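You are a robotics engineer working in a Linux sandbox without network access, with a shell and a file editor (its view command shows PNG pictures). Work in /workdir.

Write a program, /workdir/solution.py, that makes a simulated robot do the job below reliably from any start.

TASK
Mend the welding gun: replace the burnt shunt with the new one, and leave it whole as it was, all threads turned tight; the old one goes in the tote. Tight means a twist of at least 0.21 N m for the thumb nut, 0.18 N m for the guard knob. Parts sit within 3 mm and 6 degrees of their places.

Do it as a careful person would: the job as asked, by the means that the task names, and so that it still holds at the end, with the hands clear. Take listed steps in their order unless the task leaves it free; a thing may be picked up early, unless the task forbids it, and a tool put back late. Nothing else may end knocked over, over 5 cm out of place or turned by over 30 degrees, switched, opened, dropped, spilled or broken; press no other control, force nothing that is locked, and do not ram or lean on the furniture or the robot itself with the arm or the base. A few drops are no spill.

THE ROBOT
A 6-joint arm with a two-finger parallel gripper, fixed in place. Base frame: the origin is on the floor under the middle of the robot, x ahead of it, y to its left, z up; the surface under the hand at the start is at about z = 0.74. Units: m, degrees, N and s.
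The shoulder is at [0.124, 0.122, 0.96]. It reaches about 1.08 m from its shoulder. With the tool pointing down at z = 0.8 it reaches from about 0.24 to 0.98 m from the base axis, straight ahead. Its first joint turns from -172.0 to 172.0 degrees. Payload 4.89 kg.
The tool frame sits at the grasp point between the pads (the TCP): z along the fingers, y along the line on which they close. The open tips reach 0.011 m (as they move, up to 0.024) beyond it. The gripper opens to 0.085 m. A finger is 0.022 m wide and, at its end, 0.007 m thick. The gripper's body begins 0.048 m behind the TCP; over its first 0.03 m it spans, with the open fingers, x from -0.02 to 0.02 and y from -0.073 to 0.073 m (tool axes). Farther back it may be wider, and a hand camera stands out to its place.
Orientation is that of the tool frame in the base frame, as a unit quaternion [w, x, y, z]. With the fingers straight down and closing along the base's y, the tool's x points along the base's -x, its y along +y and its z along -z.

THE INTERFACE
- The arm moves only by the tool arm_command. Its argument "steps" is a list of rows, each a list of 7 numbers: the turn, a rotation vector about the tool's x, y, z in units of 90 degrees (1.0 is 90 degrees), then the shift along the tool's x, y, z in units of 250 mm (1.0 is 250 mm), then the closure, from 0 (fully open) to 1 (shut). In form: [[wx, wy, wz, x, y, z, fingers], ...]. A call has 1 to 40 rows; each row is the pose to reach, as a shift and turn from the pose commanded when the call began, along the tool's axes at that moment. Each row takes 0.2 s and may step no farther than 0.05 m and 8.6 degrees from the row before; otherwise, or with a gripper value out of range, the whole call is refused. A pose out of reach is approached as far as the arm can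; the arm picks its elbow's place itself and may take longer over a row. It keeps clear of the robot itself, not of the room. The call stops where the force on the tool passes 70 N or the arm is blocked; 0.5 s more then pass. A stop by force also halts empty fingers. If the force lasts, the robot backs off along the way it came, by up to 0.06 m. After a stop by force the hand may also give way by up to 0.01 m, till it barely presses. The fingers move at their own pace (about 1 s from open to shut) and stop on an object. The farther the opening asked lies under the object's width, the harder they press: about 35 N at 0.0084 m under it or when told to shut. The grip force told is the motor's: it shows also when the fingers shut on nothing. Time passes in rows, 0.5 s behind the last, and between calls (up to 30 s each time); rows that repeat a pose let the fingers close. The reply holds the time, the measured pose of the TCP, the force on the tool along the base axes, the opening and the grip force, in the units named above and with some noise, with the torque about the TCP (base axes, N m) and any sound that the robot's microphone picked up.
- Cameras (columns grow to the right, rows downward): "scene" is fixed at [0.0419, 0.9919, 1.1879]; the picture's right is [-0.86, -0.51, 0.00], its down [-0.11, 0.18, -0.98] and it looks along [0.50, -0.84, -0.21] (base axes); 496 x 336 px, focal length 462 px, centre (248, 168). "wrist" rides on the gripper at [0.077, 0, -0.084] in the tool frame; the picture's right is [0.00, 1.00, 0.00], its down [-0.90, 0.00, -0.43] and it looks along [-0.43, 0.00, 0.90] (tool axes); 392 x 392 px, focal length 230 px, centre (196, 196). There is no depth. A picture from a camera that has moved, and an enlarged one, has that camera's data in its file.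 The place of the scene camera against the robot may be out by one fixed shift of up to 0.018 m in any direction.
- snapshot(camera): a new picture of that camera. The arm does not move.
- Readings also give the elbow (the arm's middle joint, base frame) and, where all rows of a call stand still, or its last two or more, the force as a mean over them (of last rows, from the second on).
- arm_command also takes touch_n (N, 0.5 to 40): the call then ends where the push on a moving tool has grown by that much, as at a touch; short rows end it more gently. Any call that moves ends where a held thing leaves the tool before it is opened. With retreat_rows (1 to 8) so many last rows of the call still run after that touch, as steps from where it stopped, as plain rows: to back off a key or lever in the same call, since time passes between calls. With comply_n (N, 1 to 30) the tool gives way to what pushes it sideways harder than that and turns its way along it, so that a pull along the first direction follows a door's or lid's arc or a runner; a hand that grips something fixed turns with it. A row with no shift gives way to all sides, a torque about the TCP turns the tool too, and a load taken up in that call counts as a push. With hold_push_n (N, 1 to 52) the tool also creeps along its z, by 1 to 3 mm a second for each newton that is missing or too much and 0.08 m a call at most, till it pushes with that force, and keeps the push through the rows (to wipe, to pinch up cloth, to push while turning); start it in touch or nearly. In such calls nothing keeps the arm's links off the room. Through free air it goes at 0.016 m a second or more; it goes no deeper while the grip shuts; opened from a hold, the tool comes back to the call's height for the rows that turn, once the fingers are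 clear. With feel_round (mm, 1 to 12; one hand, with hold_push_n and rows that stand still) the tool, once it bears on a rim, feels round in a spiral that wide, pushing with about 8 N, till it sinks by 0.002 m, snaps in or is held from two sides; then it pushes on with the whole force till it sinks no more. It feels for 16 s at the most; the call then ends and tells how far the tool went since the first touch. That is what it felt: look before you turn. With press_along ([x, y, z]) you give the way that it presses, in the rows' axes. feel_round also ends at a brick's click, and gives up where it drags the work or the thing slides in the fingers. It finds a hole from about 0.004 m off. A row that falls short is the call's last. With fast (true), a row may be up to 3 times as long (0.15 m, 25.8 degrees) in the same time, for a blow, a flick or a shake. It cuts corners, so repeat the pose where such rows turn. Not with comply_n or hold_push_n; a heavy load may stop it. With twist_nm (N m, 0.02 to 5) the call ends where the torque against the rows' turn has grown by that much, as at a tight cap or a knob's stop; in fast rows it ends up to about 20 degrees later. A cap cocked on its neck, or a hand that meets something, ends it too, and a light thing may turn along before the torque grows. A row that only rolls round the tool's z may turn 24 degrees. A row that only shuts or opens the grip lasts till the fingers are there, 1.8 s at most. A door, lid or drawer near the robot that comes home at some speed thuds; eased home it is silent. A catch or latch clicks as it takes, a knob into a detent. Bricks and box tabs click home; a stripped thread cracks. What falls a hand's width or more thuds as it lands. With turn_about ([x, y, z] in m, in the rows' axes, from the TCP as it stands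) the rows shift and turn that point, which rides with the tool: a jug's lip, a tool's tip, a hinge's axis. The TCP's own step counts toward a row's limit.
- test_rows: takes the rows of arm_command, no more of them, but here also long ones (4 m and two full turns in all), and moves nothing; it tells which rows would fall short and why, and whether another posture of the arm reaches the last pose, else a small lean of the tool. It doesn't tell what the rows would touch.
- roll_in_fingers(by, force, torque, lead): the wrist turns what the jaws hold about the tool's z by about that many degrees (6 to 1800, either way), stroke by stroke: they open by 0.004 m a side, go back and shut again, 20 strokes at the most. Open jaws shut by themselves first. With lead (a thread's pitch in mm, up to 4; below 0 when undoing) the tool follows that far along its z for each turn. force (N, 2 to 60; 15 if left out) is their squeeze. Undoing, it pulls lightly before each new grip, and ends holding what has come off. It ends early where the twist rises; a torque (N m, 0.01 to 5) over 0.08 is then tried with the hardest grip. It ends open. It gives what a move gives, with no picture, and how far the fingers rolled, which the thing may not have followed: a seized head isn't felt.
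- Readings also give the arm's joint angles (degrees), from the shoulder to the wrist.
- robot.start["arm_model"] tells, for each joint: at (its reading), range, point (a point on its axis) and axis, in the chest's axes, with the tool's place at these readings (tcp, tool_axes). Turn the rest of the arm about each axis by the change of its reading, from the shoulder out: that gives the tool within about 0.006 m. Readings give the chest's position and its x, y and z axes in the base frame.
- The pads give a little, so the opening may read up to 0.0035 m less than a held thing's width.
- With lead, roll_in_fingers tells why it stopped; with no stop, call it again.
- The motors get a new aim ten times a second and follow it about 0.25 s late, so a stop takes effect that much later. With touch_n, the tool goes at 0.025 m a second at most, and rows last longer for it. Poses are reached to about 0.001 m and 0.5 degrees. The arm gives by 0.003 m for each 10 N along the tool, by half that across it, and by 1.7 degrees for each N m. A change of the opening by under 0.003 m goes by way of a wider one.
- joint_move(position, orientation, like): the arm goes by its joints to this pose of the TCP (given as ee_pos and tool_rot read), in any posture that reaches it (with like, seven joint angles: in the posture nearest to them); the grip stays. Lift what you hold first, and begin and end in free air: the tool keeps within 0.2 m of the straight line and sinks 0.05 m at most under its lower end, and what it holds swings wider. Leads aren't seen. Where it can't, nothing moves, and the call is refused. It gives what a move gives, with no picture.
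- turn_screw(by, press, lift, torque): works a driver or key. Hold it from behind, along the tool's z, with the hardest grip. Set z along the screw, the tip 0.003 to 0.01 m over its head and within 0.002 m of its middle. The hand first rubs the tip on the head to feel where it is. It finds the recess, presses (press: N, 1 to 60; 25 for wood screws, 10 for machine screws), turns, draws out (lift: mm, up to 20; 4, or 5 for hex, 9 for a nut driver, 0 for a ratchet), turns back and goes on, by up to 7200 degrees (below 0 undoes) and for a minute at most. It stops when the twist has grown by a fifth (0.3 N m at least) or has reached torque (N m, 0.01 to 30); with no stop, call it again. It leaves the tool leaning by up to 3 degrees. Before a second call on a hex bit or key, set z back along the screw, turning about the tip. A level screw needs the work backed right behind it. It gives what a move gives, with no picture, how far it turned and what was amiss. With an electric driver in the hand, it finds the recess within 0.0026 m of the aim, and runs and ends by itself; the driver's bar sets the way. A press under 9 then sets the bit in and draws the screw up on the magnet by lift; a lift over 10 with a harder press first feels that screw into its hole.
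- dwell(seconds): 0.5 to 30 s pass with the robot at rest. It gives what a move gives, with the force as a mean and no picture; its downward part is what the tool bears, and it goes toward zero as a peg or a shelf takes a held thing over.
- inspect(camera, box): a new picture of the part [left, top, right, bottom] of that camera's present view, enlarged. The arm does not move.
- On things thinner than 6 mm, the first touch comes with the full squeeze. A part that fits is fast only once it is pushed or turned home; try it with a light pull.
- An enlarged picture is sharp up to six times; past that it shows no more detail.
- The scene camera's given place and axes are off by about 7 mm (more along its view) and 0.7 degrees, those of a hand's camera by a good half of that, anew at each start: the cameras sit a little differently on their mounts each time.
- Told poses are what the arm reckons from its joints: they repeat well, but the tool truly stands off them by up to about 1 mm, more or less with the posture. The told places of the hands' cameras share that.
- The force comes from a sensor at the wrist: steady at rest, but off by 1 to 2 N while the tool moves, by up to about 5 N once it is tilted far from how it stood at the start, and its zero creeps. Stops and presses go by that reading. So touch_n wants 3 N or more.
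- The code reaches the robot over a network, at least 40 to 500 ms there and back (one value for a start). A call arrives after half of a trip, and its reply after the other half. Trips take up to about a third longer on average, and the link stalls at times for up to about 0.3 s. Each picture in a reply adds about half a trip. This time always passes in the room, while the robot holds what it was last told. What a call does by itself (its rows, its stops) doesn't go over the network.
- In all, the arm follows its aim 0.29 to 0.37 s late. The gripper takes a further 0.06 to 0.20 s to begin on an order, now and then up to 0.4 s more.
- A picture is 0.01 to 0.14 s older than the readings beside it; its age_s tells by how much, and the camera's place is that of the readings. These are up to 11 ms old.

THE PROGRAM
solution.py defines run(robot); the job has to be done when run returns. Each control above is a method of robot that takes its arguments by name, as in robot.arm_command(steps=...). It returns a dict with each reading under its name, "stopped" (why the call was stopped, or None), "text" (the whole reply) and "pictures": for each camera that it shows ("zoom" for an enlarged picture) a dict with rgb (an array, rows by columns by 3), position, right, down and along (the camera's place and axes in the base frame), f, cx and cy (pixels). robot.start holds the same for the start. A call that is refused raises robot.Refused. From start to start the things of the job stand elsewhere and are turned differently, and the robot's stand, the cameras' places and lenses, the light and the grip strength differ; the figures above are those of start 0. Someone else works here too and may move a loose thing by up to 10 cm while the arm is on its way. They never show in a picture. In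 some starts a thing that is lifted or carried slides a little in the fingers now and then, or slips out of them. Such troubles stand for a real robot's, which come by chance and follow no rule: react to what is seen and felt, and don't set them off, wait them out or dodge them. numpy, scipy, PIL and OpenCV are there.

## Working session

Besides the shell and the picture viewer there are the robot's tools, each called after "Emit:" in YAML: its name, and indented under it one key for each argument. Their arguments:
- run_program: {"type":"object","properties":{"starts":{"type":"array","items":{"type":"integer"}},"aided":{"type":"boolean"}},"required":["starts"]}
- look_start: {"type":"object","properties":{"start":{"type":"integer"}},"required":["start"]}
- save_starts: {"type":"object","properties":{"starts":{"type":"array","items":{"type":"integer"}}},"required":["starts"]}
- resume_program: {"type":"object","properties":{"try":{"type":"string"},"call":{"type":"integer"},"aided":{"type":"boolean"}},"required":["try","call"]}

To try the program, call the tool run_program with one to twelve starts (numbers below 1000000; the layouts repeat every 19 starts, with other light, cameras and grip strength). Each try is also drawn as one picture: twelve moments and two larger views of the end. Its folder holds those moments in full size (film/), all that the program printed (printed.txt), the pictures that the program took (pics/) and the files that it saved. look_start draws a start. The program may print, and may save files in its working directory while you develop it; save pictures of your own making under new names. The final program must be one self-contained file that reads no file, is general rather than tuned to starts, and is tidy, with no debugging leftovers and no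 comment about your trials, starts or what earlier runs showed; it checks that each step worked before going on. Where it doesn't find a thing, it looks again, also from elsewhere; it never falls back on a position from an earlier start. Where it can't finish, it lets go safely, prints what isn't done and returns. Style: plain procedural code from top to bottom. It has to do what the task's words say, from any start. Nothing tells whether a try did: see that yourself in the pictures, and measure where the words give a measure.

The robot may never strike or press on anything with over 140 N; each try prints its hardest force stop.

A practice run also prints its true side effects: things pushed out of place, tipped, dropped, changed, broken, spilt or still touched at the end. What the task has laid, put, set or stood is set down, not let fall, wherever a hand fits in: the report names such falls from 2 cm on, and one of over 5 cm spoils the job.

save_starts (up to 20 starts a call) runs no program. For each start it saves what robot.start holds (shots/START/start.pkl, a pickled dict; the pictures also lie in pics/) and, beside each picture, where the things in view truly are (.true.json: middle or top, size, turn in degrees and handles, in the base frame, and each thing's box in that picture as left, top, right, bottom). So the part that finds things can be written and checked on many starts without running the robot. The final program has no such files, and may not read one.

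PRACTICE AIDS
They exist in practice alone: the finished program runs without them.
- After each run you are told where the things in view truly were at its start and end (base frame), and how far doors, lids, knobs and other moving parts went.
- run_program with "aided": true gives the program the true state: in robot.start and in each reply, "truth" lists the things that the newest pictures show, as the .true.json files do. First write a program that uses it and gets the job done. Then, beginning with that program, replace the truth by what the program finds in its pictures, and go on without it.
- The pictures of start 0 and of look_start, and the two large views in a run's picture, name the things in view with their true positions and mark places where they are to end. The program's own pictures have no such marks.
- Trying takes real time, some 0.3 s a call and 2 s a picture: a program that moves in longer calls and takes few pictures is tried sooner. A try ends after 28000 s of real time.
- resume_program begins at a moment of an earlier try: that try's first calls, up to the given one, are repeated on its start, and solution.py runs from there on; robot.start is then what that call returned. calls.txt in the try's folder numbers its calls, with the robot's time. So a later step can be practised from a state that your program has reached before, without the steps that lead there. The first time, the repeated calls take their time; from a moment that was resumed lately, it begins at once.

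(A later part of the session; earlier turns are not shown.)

```bash
cd /workdir/dev; wc -l main.py; sed -n 1,420p main.py
```

```text
1564 main.py
"""Mend the welding gun: take it apart, swap the shunt, and put it together again.

Poses are 4 x 4 matrices in the base frame. A part's frame is at the middle of its underside, x along
its length. The gun's frame is on the bench under the guard's middle, x toward the leaflet.
"""
from itertools import product
from types import SimpleNamespace as Record

import cv2
import numpy as np
from numpy.linalg import inv, norm
from scipy.ndimage import map_coordinates, maximum_filter1d
from scipy.optimize import differential_evolution, least_squares
from scipy.spatial.transform import Rotation

BENCH_Z = 0.74          # rough height of the bench; the true one is felt
FULL_OPENING = 0.085
FINGER_REACH = 0.0242   # of the shut fingertips beyond the TCP
CARRY_HEIGHT = 0.15     # above the bench; clears the knob and the guard's posts
FACET = 36              # degrees between the flats of a nut or washer
SWING = 150             # degrees that the wrist rolls to either side on a thread
TRIES = 12
PATIENCE = 1500         # seconds after which a step is not begun anew

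# Obstacles in the gun's frame: x from, x to, y from, y to, top.
GUN = [
    (-0.112, 0.130, -0.198, 0.196, 0.010),      # base plate
    (0.020, 0.122, 0.060, 0.172, 0.088),        # transformer
    (-0.097, -0.033, 0.060, 0.175, 0.082),      # cylinder
    (-0.033, 0.020, 0.090, 0.145, 0.062),       # bridge between the two
    (-0.073, -0.057, -0.170, 0.060, 0.058),     # electrodes and piston rod
    (-0.078, 0.120, -0.195, -0.170, 0.070),     # curved arm with its hoses
    (0.060, 0.120, -0.170, -0.140, 0.070),
    (0.093, 0.120, -0.140, 0.060, 0.078),
    (-0.087, -0.043, -0.021, 0.021, 0.070),     # terminal blocks
    (0.043, 0.087, -0.021, 0.060, 0.070),
    (-0.071, -0.059, -0.006, 0.006, 0.098),     # studs
    (0.059, 0.071, -0.006, 0.006, 0.098),
    (-0.008, 0.008, -0.060, -0.044, 0.135),     # the guard's posts
    (-0.008, 0.008, 0.044, 0.060, 0.135),
]
LEAFLET = [(0.16, 0.6, -0.3, 0.3, 0.09), (0.2, 0.6, -0.3, 0.3, 0.27)]       # with room all round; it leans back
FIXTURES = GUN + LEAFLET
SEATED_SHUNT = [(-0.082, 0.082, -0.016, 0.016, 0.076), (-0.022, 0.022, -0.016, 0.016, 0.113)]
ROBOT_BODY = (-0.23, 0.23, -0.23, 0.23, 0.9)    # likewise, in the base frame
CRAMPED = (0.28, 0.5)                           # half axes of the oval round the shoulder where the arm is hemmed in
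SHELF = (0.068, 0.105, 0.088)                   # the transformer's flat top, next to the rear stud
LANE = (-0.17, 0.0, 0.0)                        # the bench next to the front stud

now = Record()          # the robot, its last reading, and all that is known of the work


class Setback(Exception):
    """A step did not work out."""


# ---------------------------------------------------------------- geometry

def pose(x=0.0, y=0.0, z=0.0, yaw=0.0):
    return nudge([x, y, z, 0.0, 0.0, np.radians(yaw)])


def nudge(values):
    """The pose for a shift and a rotation vector."""
    result = np.eye(4)
    result[:3, 3] = values[:3]
    result[:3, :3] = Rotation.from_rotvec(values[3:6]).as_matrix()
    return result


def turned(about_x=0.0, about_y=0.0):
    return nudge([0, 0, 0, *np.radians([about_x, about_y, 0])])


def pointing_down(x, y, z, yaw):
    return pose(x, y, z, yaw) @ np.diag([1.0, -1.0, -1.0, 1.0])


def raised(frame, height):
    return pose(z=height) @ frame


def apply(frame, points):
    return np.asarray(points) @ frame[:3, :3].T + frame[:3, 3]


def heading(frame):
    return np.degrees(np.arctan2(frame[1, 0], frame[0, 0]))


def tilt(frame):
    return np.degrees(np.arccos(min(1.0, abs(frame[2, 2]))))


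def apart(a, b):
    return norm(a[:2, 3] - b[:2, 3])


def wrap(angle, period=360):
    return (angle + period / 2) % period - period / 2


def unit(vectors):
    return vectors / np.maximum(norm(vectors, axis=-1, keepdims=True), 1e-12)


def lattice(xs, ys, zs):
    return np.stack(np.meshgrid(xs, ys, zs), -1).reshape(-1, 3)


def first(places):
    return next((place for place in places if place is not None), None)


# ---------------------------------------------------------------- the parts

def circle(x, y, radius, count):
    """Edge points as rows of x, y, outward normal x, y, and the height of the wall below."""
    angles = np.linspace(0, 2 * np.pi, count, endpoint=False)
    cos, sin = np.cos(angles), np.sin(angles)
    return np.column_stack([x + radius * cos, y + radius * sin, cos, sin, 0 * cos])


def sides(start, end, wall, count):
    """Edge points of a straight side (the part lies to its left) and of its three mirror images."""
    along = unit(np.subtract(end, start))
    rows = np.array([[*point, along[1], -along[0], wall] for point in np.linspace(start, end, count)])
    return np.vstack([rows * [sx, sy, sx, sy, 1] for sx in (1, -1) for sy in (1, -1)])


def patches(frame, size):
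    """Bits of a box's surface, as rows of a point and the normal there times half the bit's area."""
    rows = []
    for axis in range(3):
        ticks = [(np.arange(count) + 0.5) / count - 0.5 for count in np.ceil(np.divide(size, 0.015))]
        ticks[axis] = (-0.5, 0.5)
        points = apply(frame, lattice(*ticks) * size)
        rows += [[*point, *frame[:3, axis] * np.prod(size) / size[axis] / len(points)] for point in points]
    return rows


def bent_strip(bends, width, thickness):
    """The surface of a strip along a line of x and z, and along that line's mirror image."""
    line = [(-x, z) for x, z in bends] + bends[::-1]
    return np.vstack([patches(pose((x0 + x1) / 2, 0, (z0 + z1) / 2)
                              @ turned(about_y=np.degrees(np.arctan2(z0 - z1, x1 - x0))),
                              (np.hypot(x1 - x0, z1 - z0), width, thickness))
                      for (x0, z0), (x1, z1) in zip(line, line[1:])])


def drum_met(rows, points, steps):
    """The number, from 1, of the first drum met (or 0) in stepping from each point toward an eye.

    The eye is far off toward x; the result has a row for each of its elevations, from -90 to 90 degrees by 3.
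    """
    sights = np.array([turned(about_y=-elevation)[:3, 0] for elevation in range(-90, 91, 3)])
    x, y, z = np.moveaxis(points[:, None] + steps[:, None] * sights[:, None, None], -1, 0)
    met = sum(number * ((np.hypot(x, y) < radius - 1e-4) & (z > bottom + 1e-4) & (z < top - 1e-4))
              for number, (radius, bottom, top) in enumerate(rows, 1))
    return np.take_along_axis(met, np.argmax(met > 0, -1)[..., None], -1)[..., 0]


def drums(rows, holes, shades):
    """The body of a round part, from rows of radius, bottom and top; the first is the one to grip.

    holes: radius and height of each; shades: whether the air and each drum show the part's tint (1) or not (-1).
    Its looks are short lines (middle and span) along its rims and sides, and colour probes on either side of them.
    """
    rims = [(radius, z) for radius, *ends in rows for z in ends]
    lines = np.array([[x, y, z, -2 * np.pi * y / int(1500 * radius), 2 * np.pi * x / int(1500 * radius), 0]
                      for radius, z in rims + holes for x, y in circle(0, 0, radius, int(1500 * radius))[:, :2]]
                     + [[0, y, z, 0, 0, (top - bottom) / 3] for radius, bottom, top in rows
                        for y in (radius, -radius) for z in np.linspace(bottom, top, 7)[1::2]])
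    probes = np.array([[x, y, z] for radius, bottom, top in rows for grown in (-0.003, 0.003)
                       for x, y in circle(0, 0, radius + grown, 12)[:, :2]
                       for z in (bottom - 0.7 * grown, top + 0.7 * grown)])
    shade = np.array(shades)[drum_met(rows, probes, np.arange(0.04, -0.04, -0.0005))]
    radius, bottom, top = rows[0]
    across = [((0, 0, (bottom + top) / 2), pose(yaw=yaw)[:3, 0], 2 * radius) for yaw in range(0, 180, 15)]
    return {"lines": lines, "in_sight": drum_met(rows, lines[:, :3], np.arange(0.0005, 0.04, 0.0005)) == 0,
            "probes": probes, "shares": shade / (shade[:, None] == shade[..., None]).sum(-1),
            "skin": np.array([(x, y, z) for size, z in rims for x, y in circle(0, 0, size, 12)[:, :2]]),
            "handles": [*across, ((0, 0, top / 2), (0, 0, 1), top)]}


def is_warm(rgb):
    return rgb[..., 0] > 1.1 * rgb[..., 2]


def is_yellow(rgb):
    return is_warm(rgb) & (rgb[..., 1] > 0.72 * rgb[..., 0]) & (rgb[..., 1] > 1.15 * rgb[..., 2])


def is_yellow_or_glaring(rgb):
    return is_yellow(rgb) | (rgb[..., :2].min(-1) > 245)


def is_red(rgb):
    return is_warm(rgb) & (rgb[..., 0] > 1.25 * rgb[..., 1])


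def is_copper(rgb):
    return is_warm(rgb) & (rgb[..., 0] > 110)


def is_brass(rgb):
    return (rgb[..., 0] > 0.97 * rgb[..., 2]) & (rgb[..., 0] > 110)


def is_brass_or_shaded(rgb):
    return (rgb[..., :2].min(-1) > 0.97 * rgb[..., 2]) & (rgb[..., 1] > 0.7 * rgb[..., 0])


def is_steel(rgb):
    return rgb[..., 2] > 1.03 * rgb[..., 0]


def is_grey(rgb):
    return (np.ptp(rgb, axis=-1) < 0.2 * rgb.max(-1) + 8) & (rgb.max(-1) < 170)


def is_black(rgb):
    return is_grey(rgb) & (rgb.max(-1) < 130)


def is_dark(rgb):
    return rgb.max(-1) < 120


def is_sooty(rgb):
    return is_dark(rgb) & is_warm(rgb) & (rgb[..., 0] < 3 * rgb[..., 2]) | (rgb.max(-1) < 40)


def make_kind(size, top, edges, face, colour, grasp=(0, 0, 0), width=0.0, turns=(0,), **more):
    """Describe one kind of part.

    top: height of the edges; face: points on the face that has the colour; grasp: the TCP's x, height and yaw;
    width: the opening when gripped; turns: the yaws in which the part serves equally well.
    For when it lies askew: skin: its surface; tint: its colour from any side; likeness: the merit of a fit
    that surely shows it; handles: middle, closing line and width of each way to grip it.
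    """
    is_round = len(turns) > 2
    usual = {"pitch": 0.0, "grain": 100, "shut_to": 0.0, "flats": FULL_OPENING, "tint": colour, "weight": 0.0,
             "likeness": 0.47, "two_faced": False, "cells": (0.0004, 0.001) if is_round else (0.002, 0.002)}
    return Record(size=np.array(size), top=top, edges=np.vstack(edges), face=face[:, :2], colour=colour,
                  hold=inv(pointing_down(grasp[0], 0, *grasp[1:])), width=width, turns=turns, is_round=is_round,
                  **{**usual, **more})


# pin: how far the stud stands above the seated part's underside; thread: the travel while it is engaged.
ANY_TURN = range(0, 360, 15)
KNOB = make_kind((0.035, 0.035, 0.023), 0.023, [circle(0, 0, 0.012, 72)], circle(0, 0, 0.0095, 32), is_grey,
                 (0, 0.028, 0), 0.033, ANY_TURN, pin=0.0115, pitch=0.001, thread=0.006, torque=0.38, grain=5,
                 tint=is_black, likeness=0.69,
                 **drums([(0.015, 0.009, 0.023), (0.008, 0.0, 0.009)], [(0.0033, 0.0)], (-1, 1, -1)))
NUT = make_kind((0.030, 0.030, 0.018), 0.018, [circle(0, 0, 0.0149, 72), circle(0, 0, 0.0041, 36)],
                circle(0, 0, 0.010, 16), is_brass, (0, 0.0265, 0), 0.0295, ANY_TURN,
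                pin=0.012, pitch=0.00125, thread=0.0083, torque=0.42, flats=0.0293,
                tint=is_brass_or_shaded, likeness=0.76,
                **drums([(0.0147, 0.006, 0.018), (0.008, 0.0, 0.006)], [(0.0041, 0.0), (0.0041, 0.018)], (-1, 1, 1)))
WASHER = make_kind((0.031, 0.031, 0.010), 0.010, [circle(0, 0, 0.0155, 72), circle(0, 0, 0.0045, 36)],
                   circle(0, 0, 0.010, 16), is_steel, (0, 0.025, 0), 0.031, ANY_TURN, pin=0.022,
                   flats=0.0301, shut_to=0.024, likeness=0.95, two_faced=True,
                   **drums([(0.0155, 0.0, 0.010)], [(0.0045, 0.0), (0.0045, 0.010)], (0, 1)))
GUARD = make_kind((0.176, 0.132, 0.033), 0.033,
                  [sides((0.088, 0.002), (0.088, 0.026), 0.033, 6), sides((0.084, 0.028), (0.018, 0.028), 0.033, 12),
                   sides((0.014, 0.034), (0.014, 0.064), 0.002, 12), sides((0.012, 0.066), (0.001, 0.066), 0.002, 6)],
                  lattice(np.linspace(-0.08, 0.08, 9), (-0.02, 0, 0.02), 0), is_yellow_or_glaring,
                  (-0.028, 0.028, 0), 0.056, pin=0.014, weight=0.7,
                  skin=np.vstack([patches(pose(z=0.0165), (0.176, 0.056, 0.033)),
                                  *[patches(pose(0, y, 0.032), (0.028, 0.038, 0.002)) for y in (-0.047, 0.047)]]),
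                  handles=[((x, 0, 0.016), (0, 1, 0), 0.056) for x in (-0.03, 0.03, -0.06, 0.06)])
SHUNT_SHAPE = ((0.164, 0.032, 0.043), 0.006,
               [sides((0.082, 0.002), (0.082, 0.014), 0.006, 6), sides((0.080, 0.016), (0.038, 0.016), 0.006, 12),
                circle(0.065, 0, 0.0049, 20), circle(-0.065, 0, 0.0049, 20)],
               lattice((-0.076, -0.054, -0.044, 0.044, 0.054, 0.076), (-0.01, 0, 0.01), 0))
SHUNT_BODY = {"skin": bent_strip([(0.082, 0.003), (0.026, 0.003), (0.0185, 0.012), (0.0185, 0.026), (0.008, 0.039)],
                                 0.032, 0.006),
              "handles": [((0, 0, 0.024), (1, 0, 0), 0.044), ((0, 0, 0.034), (0, 1, 0), 0.032),
                          *[((x, 0, 0.003), line, width) for x in (-0.02, 0.02, -0.04, 0.04, -0.065, 0.065)
                            for line, width in [((0, 1, 0), 0.032), ((0, 0, 1), 0.006)][:1 + (abs(x) > 0.03)]]],
              "pin": 0.028, "weight": 4.4}
NEW_SHUNT = make_kind(*SHUNT_SHAPE, is_copper, (0, 0.037, 90), 0.043, (0, 180), tint=is_warm, **SHUNT_BODY)
BURNT_SHUNT = make_kind(*SHUNT_SHAPE, is_dark, (0, 0.037, 90), 0.043, (0, 180), tint=is_sooty, **SHUNT_BODY)
TOTE = make_kind((0.206, 0.106, 0.035), 0.035,
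                 [sides((0.103, 0.004), (0.103, 0.050), 0.035, 10), sides((0.100, 0.053), (0.004, 0.053), 0.035, 18)],
                 lattice(np.linspace(-0.09, 0.09, 9), (-0.04, 0.04), 0), is_red)
TOTE_FLOOR = 0.004

# Name, kind, and seat in the gun's frame.
PARTS = [
    ("knob", KNOB, (0, -0.052, 0.121)),
    ("guard", GUARD, (0, 0, 0.088)),
    ("front nut", NUT, (-0.065, 0, 0.086)),
    ("rear nut", NUT, (0.065, 0, 0.086)),
    ("front washer", WASHER, (-0.065, 0, 0.076)),
    ("rear washer", WASHER, (0.065, 0, 0.076)),
    ("burnt shunt", BURNT_SHUNT, (0, 0, 0.070)),
    ("new shunt", NEW_SHUNT, (0, 0, 0.070)),
    ("tote", TOTE, (0, 0, 0)),
]


def corners(kind):
    return lattice((-0.5, 0.5), (-0.5, 0.5), (0, 1)) * kind.size


def middle_of(kind, place):
    return apply(place, (0, 0, kind.size[2] / 2))


def level_at(kind, middle, yaw):
    """The level place of a part that has its middle here; every part looks the same after half a turn."""
    return pose(*middle, now.work_yaw + wrap(yaw - now.work_yaw, 180)) @ pose(z=-kind.size[2] / 2)


# ---------------------------------------------------------------- moving the arm

def note(reading):
    w, x, y, z = reading["tool_rot"]
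    now.reading = reading
    now.tool = nudge([*reading["ee_pos"], *Rotation.from_quat([x, y, z, w]).as_rotvec()])
    return reading


def command(rows, **options):
    """Run rows of turn (degrees) and shift (m); tell whether they were stopped."""
    steps = [[*(np.divide(row[:3], 90)), *(np.divide(row[3:], 0.25)), now.closure] for row in rows]
    stopped = note(now.robot.arm_command(steps=np.array(steps).tolist(), **options))["stopped"]
    if now.held is not None:
        if stopped:
            note(now.robot.arm_command(steps=[[0, 0, 0, 0, 0, 0, now.closure]] * 4))
        if now.reading["opening"] < now.grip - 0.004:
            part, now.held = now.held, None
            part.place, part.lost = pose(*now.tool[:2, 3], now.gun[2, 3], heading(now.tool @ now.hold)), True
            set_opening(open_width(part.kind))
            command([[0, 0, 0, 0, 0, -0.003]] * 3)
            raise Setback(f"the {part.name} slipped out of the fingers")
    return bool(stopped)


def set_opening(width):
    now.closure = float(np.clip(1 - width / FULL_OPENING, 0, 1))
    command([[0] * 6])


def wrist_axes(tool):
    """Where the wrist's last two axes meet, the direction of the link that ends there, and that of the elbow's axis."""
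    middle = apply(tool, (0, 0, -0.242))
    x, y = middle[:2] - now.shoulder[:2]
    bearing = np.arctan2(y, x) - np.arcsin(0.134 / max(np.hypot(x, y), 0.2))
    across = np.array([-np.sin(bearing), np.cos(bearing), 0.0])
    return middle, unit(np.cross(tool[:3, 2], across)), across


def wrist_angle(tool):
    """The last joint's angle with the tool at this pose."""
    x, y, _ = wrist_axes(tool)[1] @ tool[:3, :3]
    return np.degrees(np.arctan2(y, -x))


def spare_reach(tool):
    wrist = apply(tool, (0, 0, -0.242)) - now.shoulder
    return np.hypot(np.sqrt(0.815 ** 2 - wrist[2] ** 2) + 0.1, 0.127) - norm(wrist[:2])


def leaning(tool):
    """Far out, the hand leans about its closing line, by as little as leaves some reach to spare."""
    if spare_reach(tool) > 0.015:
        return tool
    return max((tool @ turned(about_y=angle) for angle in range(-30, 31, 3)),
               key=lambda option: min(spare_reach(option), 0.015) - 0.0005 * tilt(option))


def within_reach(tool):
    return pose(*unit(tool[:2, 3] - now.shoulder[:2]) * min(0.0, spare_reach(tool))) @ tool


def elbow_room(point):
    """Below 1 in the cramped zone round the robot's own body."""
    return norm((point[:2] - now.shoulder[:2]) / CRAMPED)


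def uncramped(tool):
    return pose(*(tool[:2, 3] - now.shoulder[:2]) * max(0.0, 1 / elbow_room(tool[:3, 3]) - 1)) @ tool


def move(goal, step=0.04, pivot=(0, 0, 0), **options):
    """Take the pivot straight to its place at the goal, rolling the way that the wrist's range allows."""
    for _ in range(5):
        start = now.tool
        roll_by = wrap(heading(goal) - heading(start))
        roll_by += 360 * round((now.reading["joint angles"][6] - roll_by - wrist_angle(goal)) / 360)
        lean = Rotation.from_matrix((pose(yaw=-roll_by) @ goal @ inv(start))[:3, :3]).as_rotvec()
        origin, shift = apply(start, pivot), apply(goal, pivot) - apply(start, pivot)
        count = 1 + int(max(norm(shift) / step, (abs(roll_by) + np.degrees(norm(lean))) / 8))
        limit = 20 if abs(roll_by) > 160 else 38
        rows = []
        for share in np.arange(1, min(count, limit) + 1) / count:
            between = pose(yaw=share * roll_by) @ nudge([0, 0, 0, *(share * lean)]) @ start
            between[:3, 3] = origin + share * shift - between[:3, :3] @ pivot
            relative = inv(start) @ between
            rows.append([*Rotation.from_matrix(relative[:3, :3]).as_rotvec(degrees=True), *relative[:3, 3]])
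        if command(rows + rows[-1:] * 2, **options):
            return True
        if count <= limit:
            break
    return False


def go(goal, **options):
    """A move that should meet nothing."""
    if move(within_reach(goal), **options):
        now.blocked.append(now.tool)
        raise Setback("the hand met something on its way")


def lower(goal):
    """Move gently toward the goal; tell whether something was touched."""
    return move(goal, step=0.002, touch_n=4)
```

```bash
cd /workdir/dev; sed -n 420,850p main.py
```

```text
    return move(goal, step=0.002, touch_n=4)


def roll(angle, climb, **options):
    """Roll anticlockwise as seen from above while climbing."""
    count = 1 + int(abs(angle) / 23.5)
    rows = [[0, 0, -angle * share, 0, 0, -climb * share] for share in np.arange(1, count + 1) / count]
    return command(rows + rows[-1:], **options)


def carry_height(goal=None):
    """High enough for the guard's posts; a small part that stays on one side of them need only clear its stud."""
    part = now.held
    if part is None:
        return now.gun[2, 3] + CARRY_HEIGHT + FINGER_REACH
    if goal is not None and part.kind.is_round:
        sides = [(inv(now.gun) @ end)[0, 3] for end in (now.tool, goal)]
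        if min(sides) > 0.06 or max(sides) < -0.06:
            return part.seat[2, 3] + part.kind.pin + 0.007 + now.hold[2, 3]
    hang = now.tool[2, 3] - apply(now.tool @ now.hold, corners(part.kind))[:, 2].min()
    return now.gun[2, 3] + CARRY_HEIGHT + max(FINGER_REACH, hang)


def rise():
    if now.tool[2, 3] < carry_height() - 0.005:
        go(raised(now.tool, carry_height() - now.tool[2, 3]))


def crossing(start, end):
    """Waypoints between two poses at one height, clear of the leaflet and of the robot, with the hand about upright."""
    upright = [tool if tilt(tool) < 31 else pointing_down(*tool[:3, 3], heading(tool)) for tool in (start, end)]
    clear = [uncramped(pose(*now.gun[:2, 0] * min(0.0, 0.07 - (inv(now.gun) @ tool)[0, 3])) @ tool) for tool in upright]
    halfway = pose(*(clear[0] - clear[1])[:2, 3] / 2) @ clear[1]
    detour = [uncramped(halfway)] if elbow_room(halfway[:3, 3]) < 0.95 else []
    return [upright[0], clear[0], *detour, clear[1], upright[1], end]


def travel(goal):
    """Go up, across, and gently down to the goal."""
    if apart(now.tool, goal) > 0.01 or abs(wrap(heading(goal) - heading(now.tool))) > 10:
        height = max(carry_height(goal), now.tool[2, 3], goal[2, 3])
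        start, end = (raised(tool, height - tool[2, 3]) for tool in (now.tool, goal))
        for waypoint in (start, *crossing(start, end)):
            if norm(within_reach(waypoint) - now.tool) > (0.004 if waypoint is start else 0.02):
                go(waypoint)
    if goal[2, 3] < min(carry_height(), now.tool[2, 3]) - 0.005:
        go(goal, step=0.005, touch_n=8)
    elif norm(within_reach(goal) - now.tool) > 0.003:
        go(goal)


def stand_over(point, height):
    """Take the hand to this height above the bench, as nearly over the point as the leaflet and the robot allow."""
    x, y, _ = apply(inv(now.gun), point)
    x = min(x, 0.07) if height < 0.31 and abs(y) < 0.42 else x
    travel(leaning(uncramped(pointing_down(*apply(now.gun, (x, y, height)), now.work_yaw))))


# ---------------------------------------------------------------- keeping clear

def finger_tips(width):
    faces = width / 2 + np.array([0.0, 0.01])
    return lattice((-0.011, 0, 0.011), [*faces, *-faces], 0.022)


def hand_body(width):
    """Points on the underside of the knuckles, body, camera and flange, in the tool's frame."""
    return np.vstack([lattice(np.linspace(-0.015, 0.015, 4), np.linspace(-1, 1, 12) * (width / 2 + 0.035), -0.01),
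                      lattice(np.linspace(-0.022, 0.022, 5), np.linspace(-0.075, 0.075, 14), -0.04),
                      lattice(np.linspace(-0.04, 0.04, 8), np.linspace(-0.06, 0.06, 11), -0.07),
                      lattice(np.linspace(0.05, 0.11, 6), np.linspace(-0.03, 0.03, 6), -0.06),
                      lattice((-0.05, 0.05), (-0.05, 0, 0.05), (-0.1, -0.15, -0.2, -0.25))])


def clearance(points, ignoring=(), fixtures=FIXTURES):
    """How far each point keeps from the fixtures and the loose things; below zero where it intrudes."""
    groups = [(now.gun, fixtures), (np.eye(4), [ROBOT_BODY])]
    for part in now.parts.values():
        if part.place is not None and not part.on_gun and part.name not in ignoring:
            x, y, top = part.kind.size
            groups.append((part.place, [(-x / 2, x / 2, -y / 2, y / 2, top)]))
    least = 1.0
    for frame, boxes in groups:
        x, y, z = apply(inv(frame), points).T
        for x0, x1, y0, y1, top in boxes:
            least = np.minimum(least, np.max([x0 - x, x - x1, y0 - y, y - y1, z - top], axis=0))
    return least


def fixtures_beside(part, place):
    """Those that stand higher than the foot of the part at this place; a seat has room enough."""
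    foot = apply(inv(now.gun) @ place, part.kind.skin[:, :3])[:, 2].min()
    fixtures = FIXTURES if part.name.endswith("shunt") else FIXTURES + SEATED_SHUNT
    return [box for box in fixtures if box[4] > foot + 0.004 and norm((place - part.seat)[:3, 3]) > 0.01]


def open_width(kind):
    return kind.width + 0.017


def open_for(part):
    if abs(now.reading["opening"] - open_width(part.kind)) > 0.003:
        rise()
        set_opening(open_width(part.kind))


def ease(part, place, tool, width):
    """How well this tool pose serves for the part at this place: by the hand's room, the arm, and past mishaps."""
    middle, link, across = wrist_axes(tool)
    housings = middle - [0 * link, 0.1 * link, 0.1 * link + 0.134 * across] - [0, 0, 0.06]
    body = np.vstack([apply(tool, hand_body(width)), housings])
    hand = np.vstack([body, apply(tool, finger_tips(width))])
    room = min(clearance(hand, (part.name, now.aside), fixtures_beside(part, place)).min(),
               body[:, 2].min() - apply(place, part.kind.skin[:, :3])[:, 2].min())
    reach = min(spare_reach(tool), 0.03 * (elbow_room(middle) - 1.25), 0.0)
    blocked = sum(apart(tool, old) < 0.02 and abs(wrap(heading(tool) - heading(old))) < 25 for old in now.blocked)
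    wrist = abs(wrist_angle(tool))
    return min(room, 3 * room, 0.01) + reach - 0.03 * blocked - (wrist > 165) - 1e-5 * wrist


def hand_pose(part, place, hold, turns=None):
    """Of the tool poses that have the part at this place, the one with room for the hand and nearest the usual yaw."""
    def merit(tool):
        return ease(part, place, tool, open_width(part.kind)) - 2e-5 * abs(wrap(heading(tool) - now.work_yaw))

    return max((leaning(place @ pose(yaw=turn) @ inv(hold)) for turn in turns or part.kind.turns), key=merit)


def free_spot(part):
    """A place on the bench near the gun, within reach and with room all round; the lane is kept for washers."""
    outline = lattice(np.linspace(-0.5, 0.5, 9), np.linspace(-0.5, 0.5, 7), 0) * part.kind.size
    width = open_width(part.kind)
    hand = apply(inv(part.kind.hold), np.vstack([finger_tips(width), hand_body(width)]))
    best, best_merit = None, -np.inf
    for x, y, _ in lattice(np.arange(-0.33, 0.3, 0.02), np.arange(-0.52, 0.53, 0.02), 0):
        place = pose(*apply(now.gun, (x, y, 0)), now.work_yaw)
        off_lane = np.hypot(x - LANE[0], y - LANE[1])
        merit = 1.5 * min(0.2, apart(place, now.parts["new shunt"].place)) - np.hypot(x, y)
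        merit = -4 * off_lane if part.kind is WASHER else merit - (off_lane < 0.1 + part.kind.size[1] / 2)
        merit -= sum(apart(place, tool) < 0.06 for tool in now.blocked) + max(0.0, 1.2 - elbow_room(place[:3, 3]))
        if (merit + 0.32 < best_merit or (x > 0.08 and abs(y) < 0.42)
                or spare_reach(raised(place @ inv(part.kind.hold), 0.05)) < 0.015):
            continue
        room = min(clearance(apply(place, outline), (part.name,)).min() - 0.012,
                   clearance(apply(place, hand), (part.name,)).min())
        if room > 0.008 and merit + 8 * min(room, 0.04) > best_merit:
            best, best_merit = place, merit + 8 * min(room, 0.04)
    if best is None:
        raise Setback(f"there is no room on the bench for the {part.name}")
    return best


# ---------------------------------------------------------------- seeing

def make_view(picture):
    told = np.eye(4)
    told[:3, :3] = Rotation.from_matrix(np.column_stack([picture[k] for k in ("right", "down", "along")])).as_matrix()
    told[:3, 3] = picture["position"]
    image = np.asarray(picture["rgb"], np.float32)
    return Record(told=told, camera=told, image=image, seen=np.ones(image.shape[:2], np.float32),
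                  f=picture["f"], centre=np.array([picture["cx"], picture["cy"]]) - 0.5)


def project(view, points, camera=None):
    local = apply(inv(view.camera if camera is None else camera), points)
    return view.centre + view.f * local[..., :2] / np.maximum(local[..., 2:], 1e-3)


def sample(image, pixels):
    x, y = np.moveaxis(np.clip(pixels, -1e4, 1e4).astype(np.float32), -1, 0)
    return cv2.remap(image, x, y, cv2.INTER_LINEAR)


def hide(view, points):
    hull = cv2.convexHull(np.clip(project(view, points), -1e4, 1e4).astype(np.int32))
    cv2.fillConvexPoly(view.seen, hull, 0.0)


def hand_view(picture, tool, opening):
    """A view from the wrist camera, with the hand masked out."""
    view = make_view(picture)
    view.camera = view.told @ now.camera_error
    half, tip = opening / 2, FINGER_REACH - 2.4 * max(0.0, opening - 0.012) ** 2
    finger = lattice((-0.012, 0.012), (half, half + 0.012), (tip, tip - 0.04))
    knuckle = np.vstack([lattice((-0.012, 0.012), (half + 0.002, half + 0.038), tip - 0.041),
                         lattice(0.012, (0.4 * half, 0.09), -0.06)])
    palm = lattice((-0.02, 0.02), (0, 0.02), (-0.048, -0.08))
    for points in (finger, knuckle, palm):
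        for side in (1, -1):
            hide(view, apply(tool, points * [1, side, 1]))
    return view


def look(wanted=None, at=None, radius=0.0):
    """A new wrist view, enlarged round the point `at` if one is given; a held part is masked unless it is wanted."""
    if at is None:
        picture = now.robot.snapshot(camera="wrist")["pictures"]["wrist"]
    else:
        camera = now.tool @ now.mount @ now.camera_error
        size = now.lens.image.shape[0]
        half = min(size / 2, now.lens.f * radius / apply(inv(camera), at)[2])
        middle = np.clip(project(now.lens, at, camera), half, size - half)
        box = [int(value) for value in (*(middle - half), *(middle + half))]
        picture = now.robot.inspect(camera="wrist", box=box)["pictures"]["zoom"]
    now.tool = make_view(picture).told @ inv(now.mount)
    view = hand_view(picture, now.tool, now.reading["opening"])
    if now.held is not None and now.held is not wanted:
        hide(view, apply(now.tool @ now.hold, corners(now.held.kind)))
    return view


def trace(view, kind, place, reach):
    """Search across the outline, up to reach pixels, for the picture's edges.

    Gives the model points that met one, the pixels and normals there, and how many points are in view.
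    """
    xy, outward, wall = kind.edges[:, :2], kind.edges[:, 2:4], kind.edges[:, 4]
    facing = ((apply(inv(place), view.camera[:3, 3])[:2] - xy) * outward).sum(1) > 0
    points = np.column_stack([xy, kind.top - wall * facing])
    pixels = project(view, apply(place, points))
    along = project(view, apply(place, points + 1e-4 * np.column_stack([-outward[:, 1], outward[:, 0], 0 * wall])))
    normals = unit(along - pixels)[:, ::-1] * [1, -1]
    offsets = np.arange(-reach - 1, reach + 1.01, 0.25)
    lines = pixels[:, None] + offsets[:, None] * normals[:, None]
    profile = sample(cv2.GaussianBlur(view.image, (0, 0), 0.7), lines)
    slope, offsets = norm(profile[:, 4:] - profile[:, :-4], axis=2), offsets[2:-2]
    crests = slope * (slope >= maximum_filter1d(slope, 9, axis=1))
    crests[:, [0, -1]] = 0.0
    peak = np.argmax(crests / (crests + 20) * np.exp(-(offsets / reach) ** 2), axis=1)
    strength = crests[np.arange(len(peak)), peak]
    weights = np.clip(slope - 0.6 * strength[:, None], 0, None) * (abs(offsets - offsets[peak, None]) < 1.8)
    found = pixels + normals * ((weights @ offsets) / (weights.sum(1) + 1e-9))[:, None]
    visible = sample(view.seen, lines[:, len(offsets) // 2 - 4:len(offsets) // 2 + 9]).min(1) > 0.99
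    good = visible & (strength > 4)
    return points[good], found[good], normals[good], visible.sum()


def misfit(view, place, traced, camera=None):
    points, found, normals, _ = traced
    return ((project(view, apply(place, points), camera) - found) * normals).sum(1)


def pixels_per_metre(view, place):
    return view.f / max(apply(inv(view.camera), place[:3, 3])[2], 0.03)


def refine(view, kind, place, free):
    """Fit the outline to the picture; also give the shares of it that lie on edges and that are in view.

    A part lying level may shift and yaw; a free one may also rise and tilt.
    """
    spread = np.array([0.01, 0.01, 0.01, 0.1, 0.1, 0.1])
    loose = np.array([True, True, free, free, free, not kind.is_round])
    scale = pixels_per_metre(view, place)
    tolerance = max(0.8, 0.0004 * scale)
    face = raised(np.eye(4), kind.top)

    def moved(values):
        change = np.zeros(6)
        change[loose] = values * spread[loose]
        return place @ face @ nudge(change) @ inv(face)

    values = np.zeros(loose.sum())
    for reach in np.linspace(max(3.0, 2.0 * kind.cells[1] * scale), 2 * tolerance, 4):
        traced = trace(view, kind, moved(values), reach)
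        if len(traced[0]) < 0.25 * len(kind.edges):
            return place, 0.0, 0.0
        values = least_squares(lambda v: np.append(misfit(view, moved(v), traced), v), values,
                               loss="cauchy", f_scale=reach / 4).x
    on_edges = np.sum(abs(misfit(view, moved(values), traced)) < tolerance)
    return moved(values), on_edges / traced[3], traced[3] / len(kind.edges)


def edge_field(image, faint):
    """The edges' directions at full length where they are not faint, and their squared strength.

    The angles are doubled, which makes light-to-dark and dark-to-light alike.
    """
    doubled = (((cv2.Sobel(image, -1, 1, 0) + 1j * cv2.Sobel(image, -1, 0, 1)) / 8) ** 2).sum(-1)
    return doubled / (abs(doubled) + faint ** 2), abs(doubled)


def candidates(view, kind, near, radius, swing):
    """The likeliest level places within radius and swing (degrees) of `near`, by outline and colour."""
    cell = float(np.clip(1.5 / pixels_per_metre(view, near), *kind.cells))
    margin = int(norm(kind.size[:2]) / 2 / cell) + 2
    span = int(radius / cell)
    axis = np.arange(-span - margin, span + margin + 1) * cell
    level = pose(*near[:3, 3], heading(near))
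    pixels = project(view, apply(level, lattice(axis, axis, kind.top))).reshape(len(axis), len(axis), 2)
    blur = max(0.5, 0.5 * cell * pixels_per_metre(view, near))
    flat = sample(cv2.GaussianBlur(view.image, (0, 0), blur), pixels)
    seen = cv2.erode(sample(view.seen, pixels), np.ones((5, 5))) > 0.99
    edges, strength = edge_field(flat, 1 + 0.025 * flat.mean(-1))
    even_colour = kind.colour(flat) / (1 + strength / kind.grain ** 2)
    features = np.dstack([edges.real, edges.imag, even_colour]).astype(np.float32)
    features[~seen] = 0.0

    yaws = [0] if kind.is_round else np.arange(-swing, swing + 1, 2.5)
    best = np.full((2 * span + 1, 2 * span + 1), -1.0)
    best_yaw = np.zeros_like(best)
    for yaw in yaws:
        turn = np.exp(1j * np.radians(yaw))
        normal = (kind.edges[:, 2:4] @ [1, 1j] * turn) ** 2
        template = np.zeros((2 * margin + 1, 2 * margin + 1, 3), np.float32)
        for channel, (points, weight) in enumerate([(kind.edges, 0.7 * normal.real), (kind.edges, 0.7 * normal.imag),
                                                    (kind.face, 0.3)]):
            spots = points[:, :2] @ [1, 1j] * turn / cell + margin * (1 + 1j)
            np.add.at(template, (np.rint(spots.imag).astype(int), np.rint(spots.real).astype(int), channel),
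                      weight / len(points))
        score = cv2.matchTemplate(features, template, cv2.TM_CCORR)
        best_yaw[score > best] = yaw
        best = np.maximum(best, score)

    places = []
    for _ in range(4):
        _, score, _, (column, row) = cv2.minMaxLoc(best)
        if score > (0.4 if kind.is_round else 0.3):
            places.append((score, level @ pose((column - span) * cell, (row - span) * cell, 0,
                                               best_yaw[row, column])))
        cv2.circle(best, (column, row), 5 if kind.is_round else 10, -1.0, -1)
    return places


def find(view, part, near, radius, swing=90, lifts=(0.0,)):
    """The part's place in this view, or None. With several lifts to try, its height and tilt are measured too.

    The less sure its whereabouts are, the better the picture has to fit.
    """
    kind = part.kind
    found = [candidate for lift in lifts for candidate in candidates(view, kind, raised(near, lift), radius, swing)]
    best, best_merit = None, np.interp(radius, (0.012, 0.2), (1.1 if part.on_gun else 1.2, 1.5))
    if part.lost and now.held is not part:
        best_merit = 1.5
    for score, guess in sorted(found, key=lambda candidate: -candidate[0])[:6]:
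        place, support, in_view = refine(view, kind, guess, len(lifts) > 1)
        if in_view >= (0.55 if kind.is_round else 0.4) and min(1.0, score / in_view) + support > best_merit:
            best, best_merit = place, min(1.0, score / in_view) + support
    return best


def look_closely(part, near, radius, lifts=(0.0,)):
    """Find a part that is expected within radius of a place close under the hand."""
    top = apply(near, (0, 0, part.kind.top)) if part.kind.is_round else None
    return find(look(part, top, radius + 0.022), part, near, radius, 20, lifts)


def settled(place):
    """The place made level, and put on a known surface if it is at about that height."""
    levels = now.gun[2, 3] + np.array([0.0] + [box[4] for box in GUN + SEATED_SHUNT])
    level = levels[np.argmin(abs(levels - place[2, 3]))]
    return pose(*place[:2, 3], level if abs(level - place[2, 3]) < 0.004 else place[2, 3], heading(place))


def level_place(part, guess):
    """Look down on a guessed place; give the part's own if it lies about level there, else None."""
    stand_over(apply(pose(*guess[:3, 3], now.work_yaw), (-0.05, 0, 0)), 0.22)
    place = look_closely(part, guess, 0.025, (-0.012, -0.006, 0.0, 0.006, 0.012))
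    if place is None or tilt(place) > 15 or place[2, 3] < now.gun[2, 3] - 0.005:
        return None
    return settled(place) if tilt(place) < (10 if part.kind.is_round else 6) else place


def seek(part):
    """Look for a big thing that stands level: from above its last place, then from higher up and round about."""
    near = pose(*part.place[:2, 3], now.gun[2, 3], now.work_yaw)
    for dx, dy, height in [(0, 0, 0.21), (0, 0, 0.32), (-0.12, 0.15, 0.3), (-0.12, -0.15, 0.3),
                           (0.1, -0.2, 0.32), (0.1, 0.2, 0.32), (-0.2, 0, 0.3)]:
        stand_over(near[:3, 3] + now.gun[:3, :2] @ (dx, dy), height)
        place = find(look(), part, near, 1.2 * height)
        if place is not None:
            part.place, part.lost = place, False
            return True
    return False


# ---------------------------------------------------------------- searching for a part that has gone astray

def overview(ends):
    """Four views from high above, in a zigzag along the way between two points."""
    middle = pose(*ends.mean(0)[:2], now.gun[2, 3], now.work_yaw)
    half = 0.1 + abs(apply(inv(middle), ends[0])[1])
    views = []
    for x, y in zip((-0.05, 0.03, -0.05, 0.03), np.linspace(-half, half, 4)):
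        travel(uncramped(middle @ pointing_down(x, y, 0.35, 0)))
        views.append(look())
    return views


def picture_way(part, place, destination):
    """Picture the way that a part is about to go, so as to see where it ends up should it fall."""
    open_for(part)
    ends = np.array([place[:3, 3], destination[:3, 3]])
    return Record(ends=ends, place=place, views=overview(ends))


def change(part, old, new):
    """How much each pixel of the new view, unlike the old, seems to show the part: from 0 to 1."""
    kind = part.kind
    rows, columns = np.indices(new.seen.shape)
    rays = np.dstack([(np.dstack([columns, rows]) - new.centre) / new.f, np.ones(rows.shape)])
    pixels = project(old, apply(new.camera, 0.42 * rays))
    was = sample(old.image, pixels)
    new.seen *= sample(old.seen, pixels) > 0.99
    gain = np.median(was[new.seen > 0] / (new.image[new.seen > 0] + 1))
    was, present = np.minimum([was, gain * new.image], 255 * min(1.0, gain))
    low, high = cv2.erode(was, np.ones((3, 3))), cv2.dilate(was, np.ones((3, 3)))
    surely, or_shadow = (np.maximum(present - high, shade * low - present).max(-1) for shade in (0.75, 1.0))
    changed = np.float32(0.75 * np.clip(surely / 20 - 0.25, 0, 1) + 0.25 * np.clip(or_shadow / 25 - 0.2, 0, 1))
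    former = project(new, apply(part.memory.place, corners(kind) * (1.6 if kind.is_round else 1.1)))
    cv2.fillConvexPoly(changed, cv2.convexHull(former.astype(np.int32)), float(not kind.is_round))
    return changed * new.seen * (kind.is_round or kind.tint(new.image))


def oddity(part, view):
    """Likewise from one view alone: away from all known things, what stands out or has the part's tint."""
    for x0, x1, y0, y1, top in FIXTURES:
        hide(view, apply(now.gun, lattice((x0, x1), (y0, y1), (0, top))))
    for other in now.parts.values():
        if other is not part:
            hide(view, apply(other.place, corners(other.kind) + 0.008 * np.sign(corners(other.kind))))
    if not part.kind.is_round:
        return view.seen * part.kind.tint(view.image)
    usual = np.float32(cv2.medianBlur(np.uint8(view.image), 41))
    return view.seen * np.clip(4 * norm(view.image - usual, axis=-1) / (norm(usual, axis=-1) + 30) - 0.2, 0, 1)


def sightings(part):
    """Views, with maps of where they may show the part: along its way, over its likeliest place, and round about."""
    views = overview(part.memory.ends)
    yield views, [change(part, old, new) for old, new in zip(part.memory.views, views)]
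```

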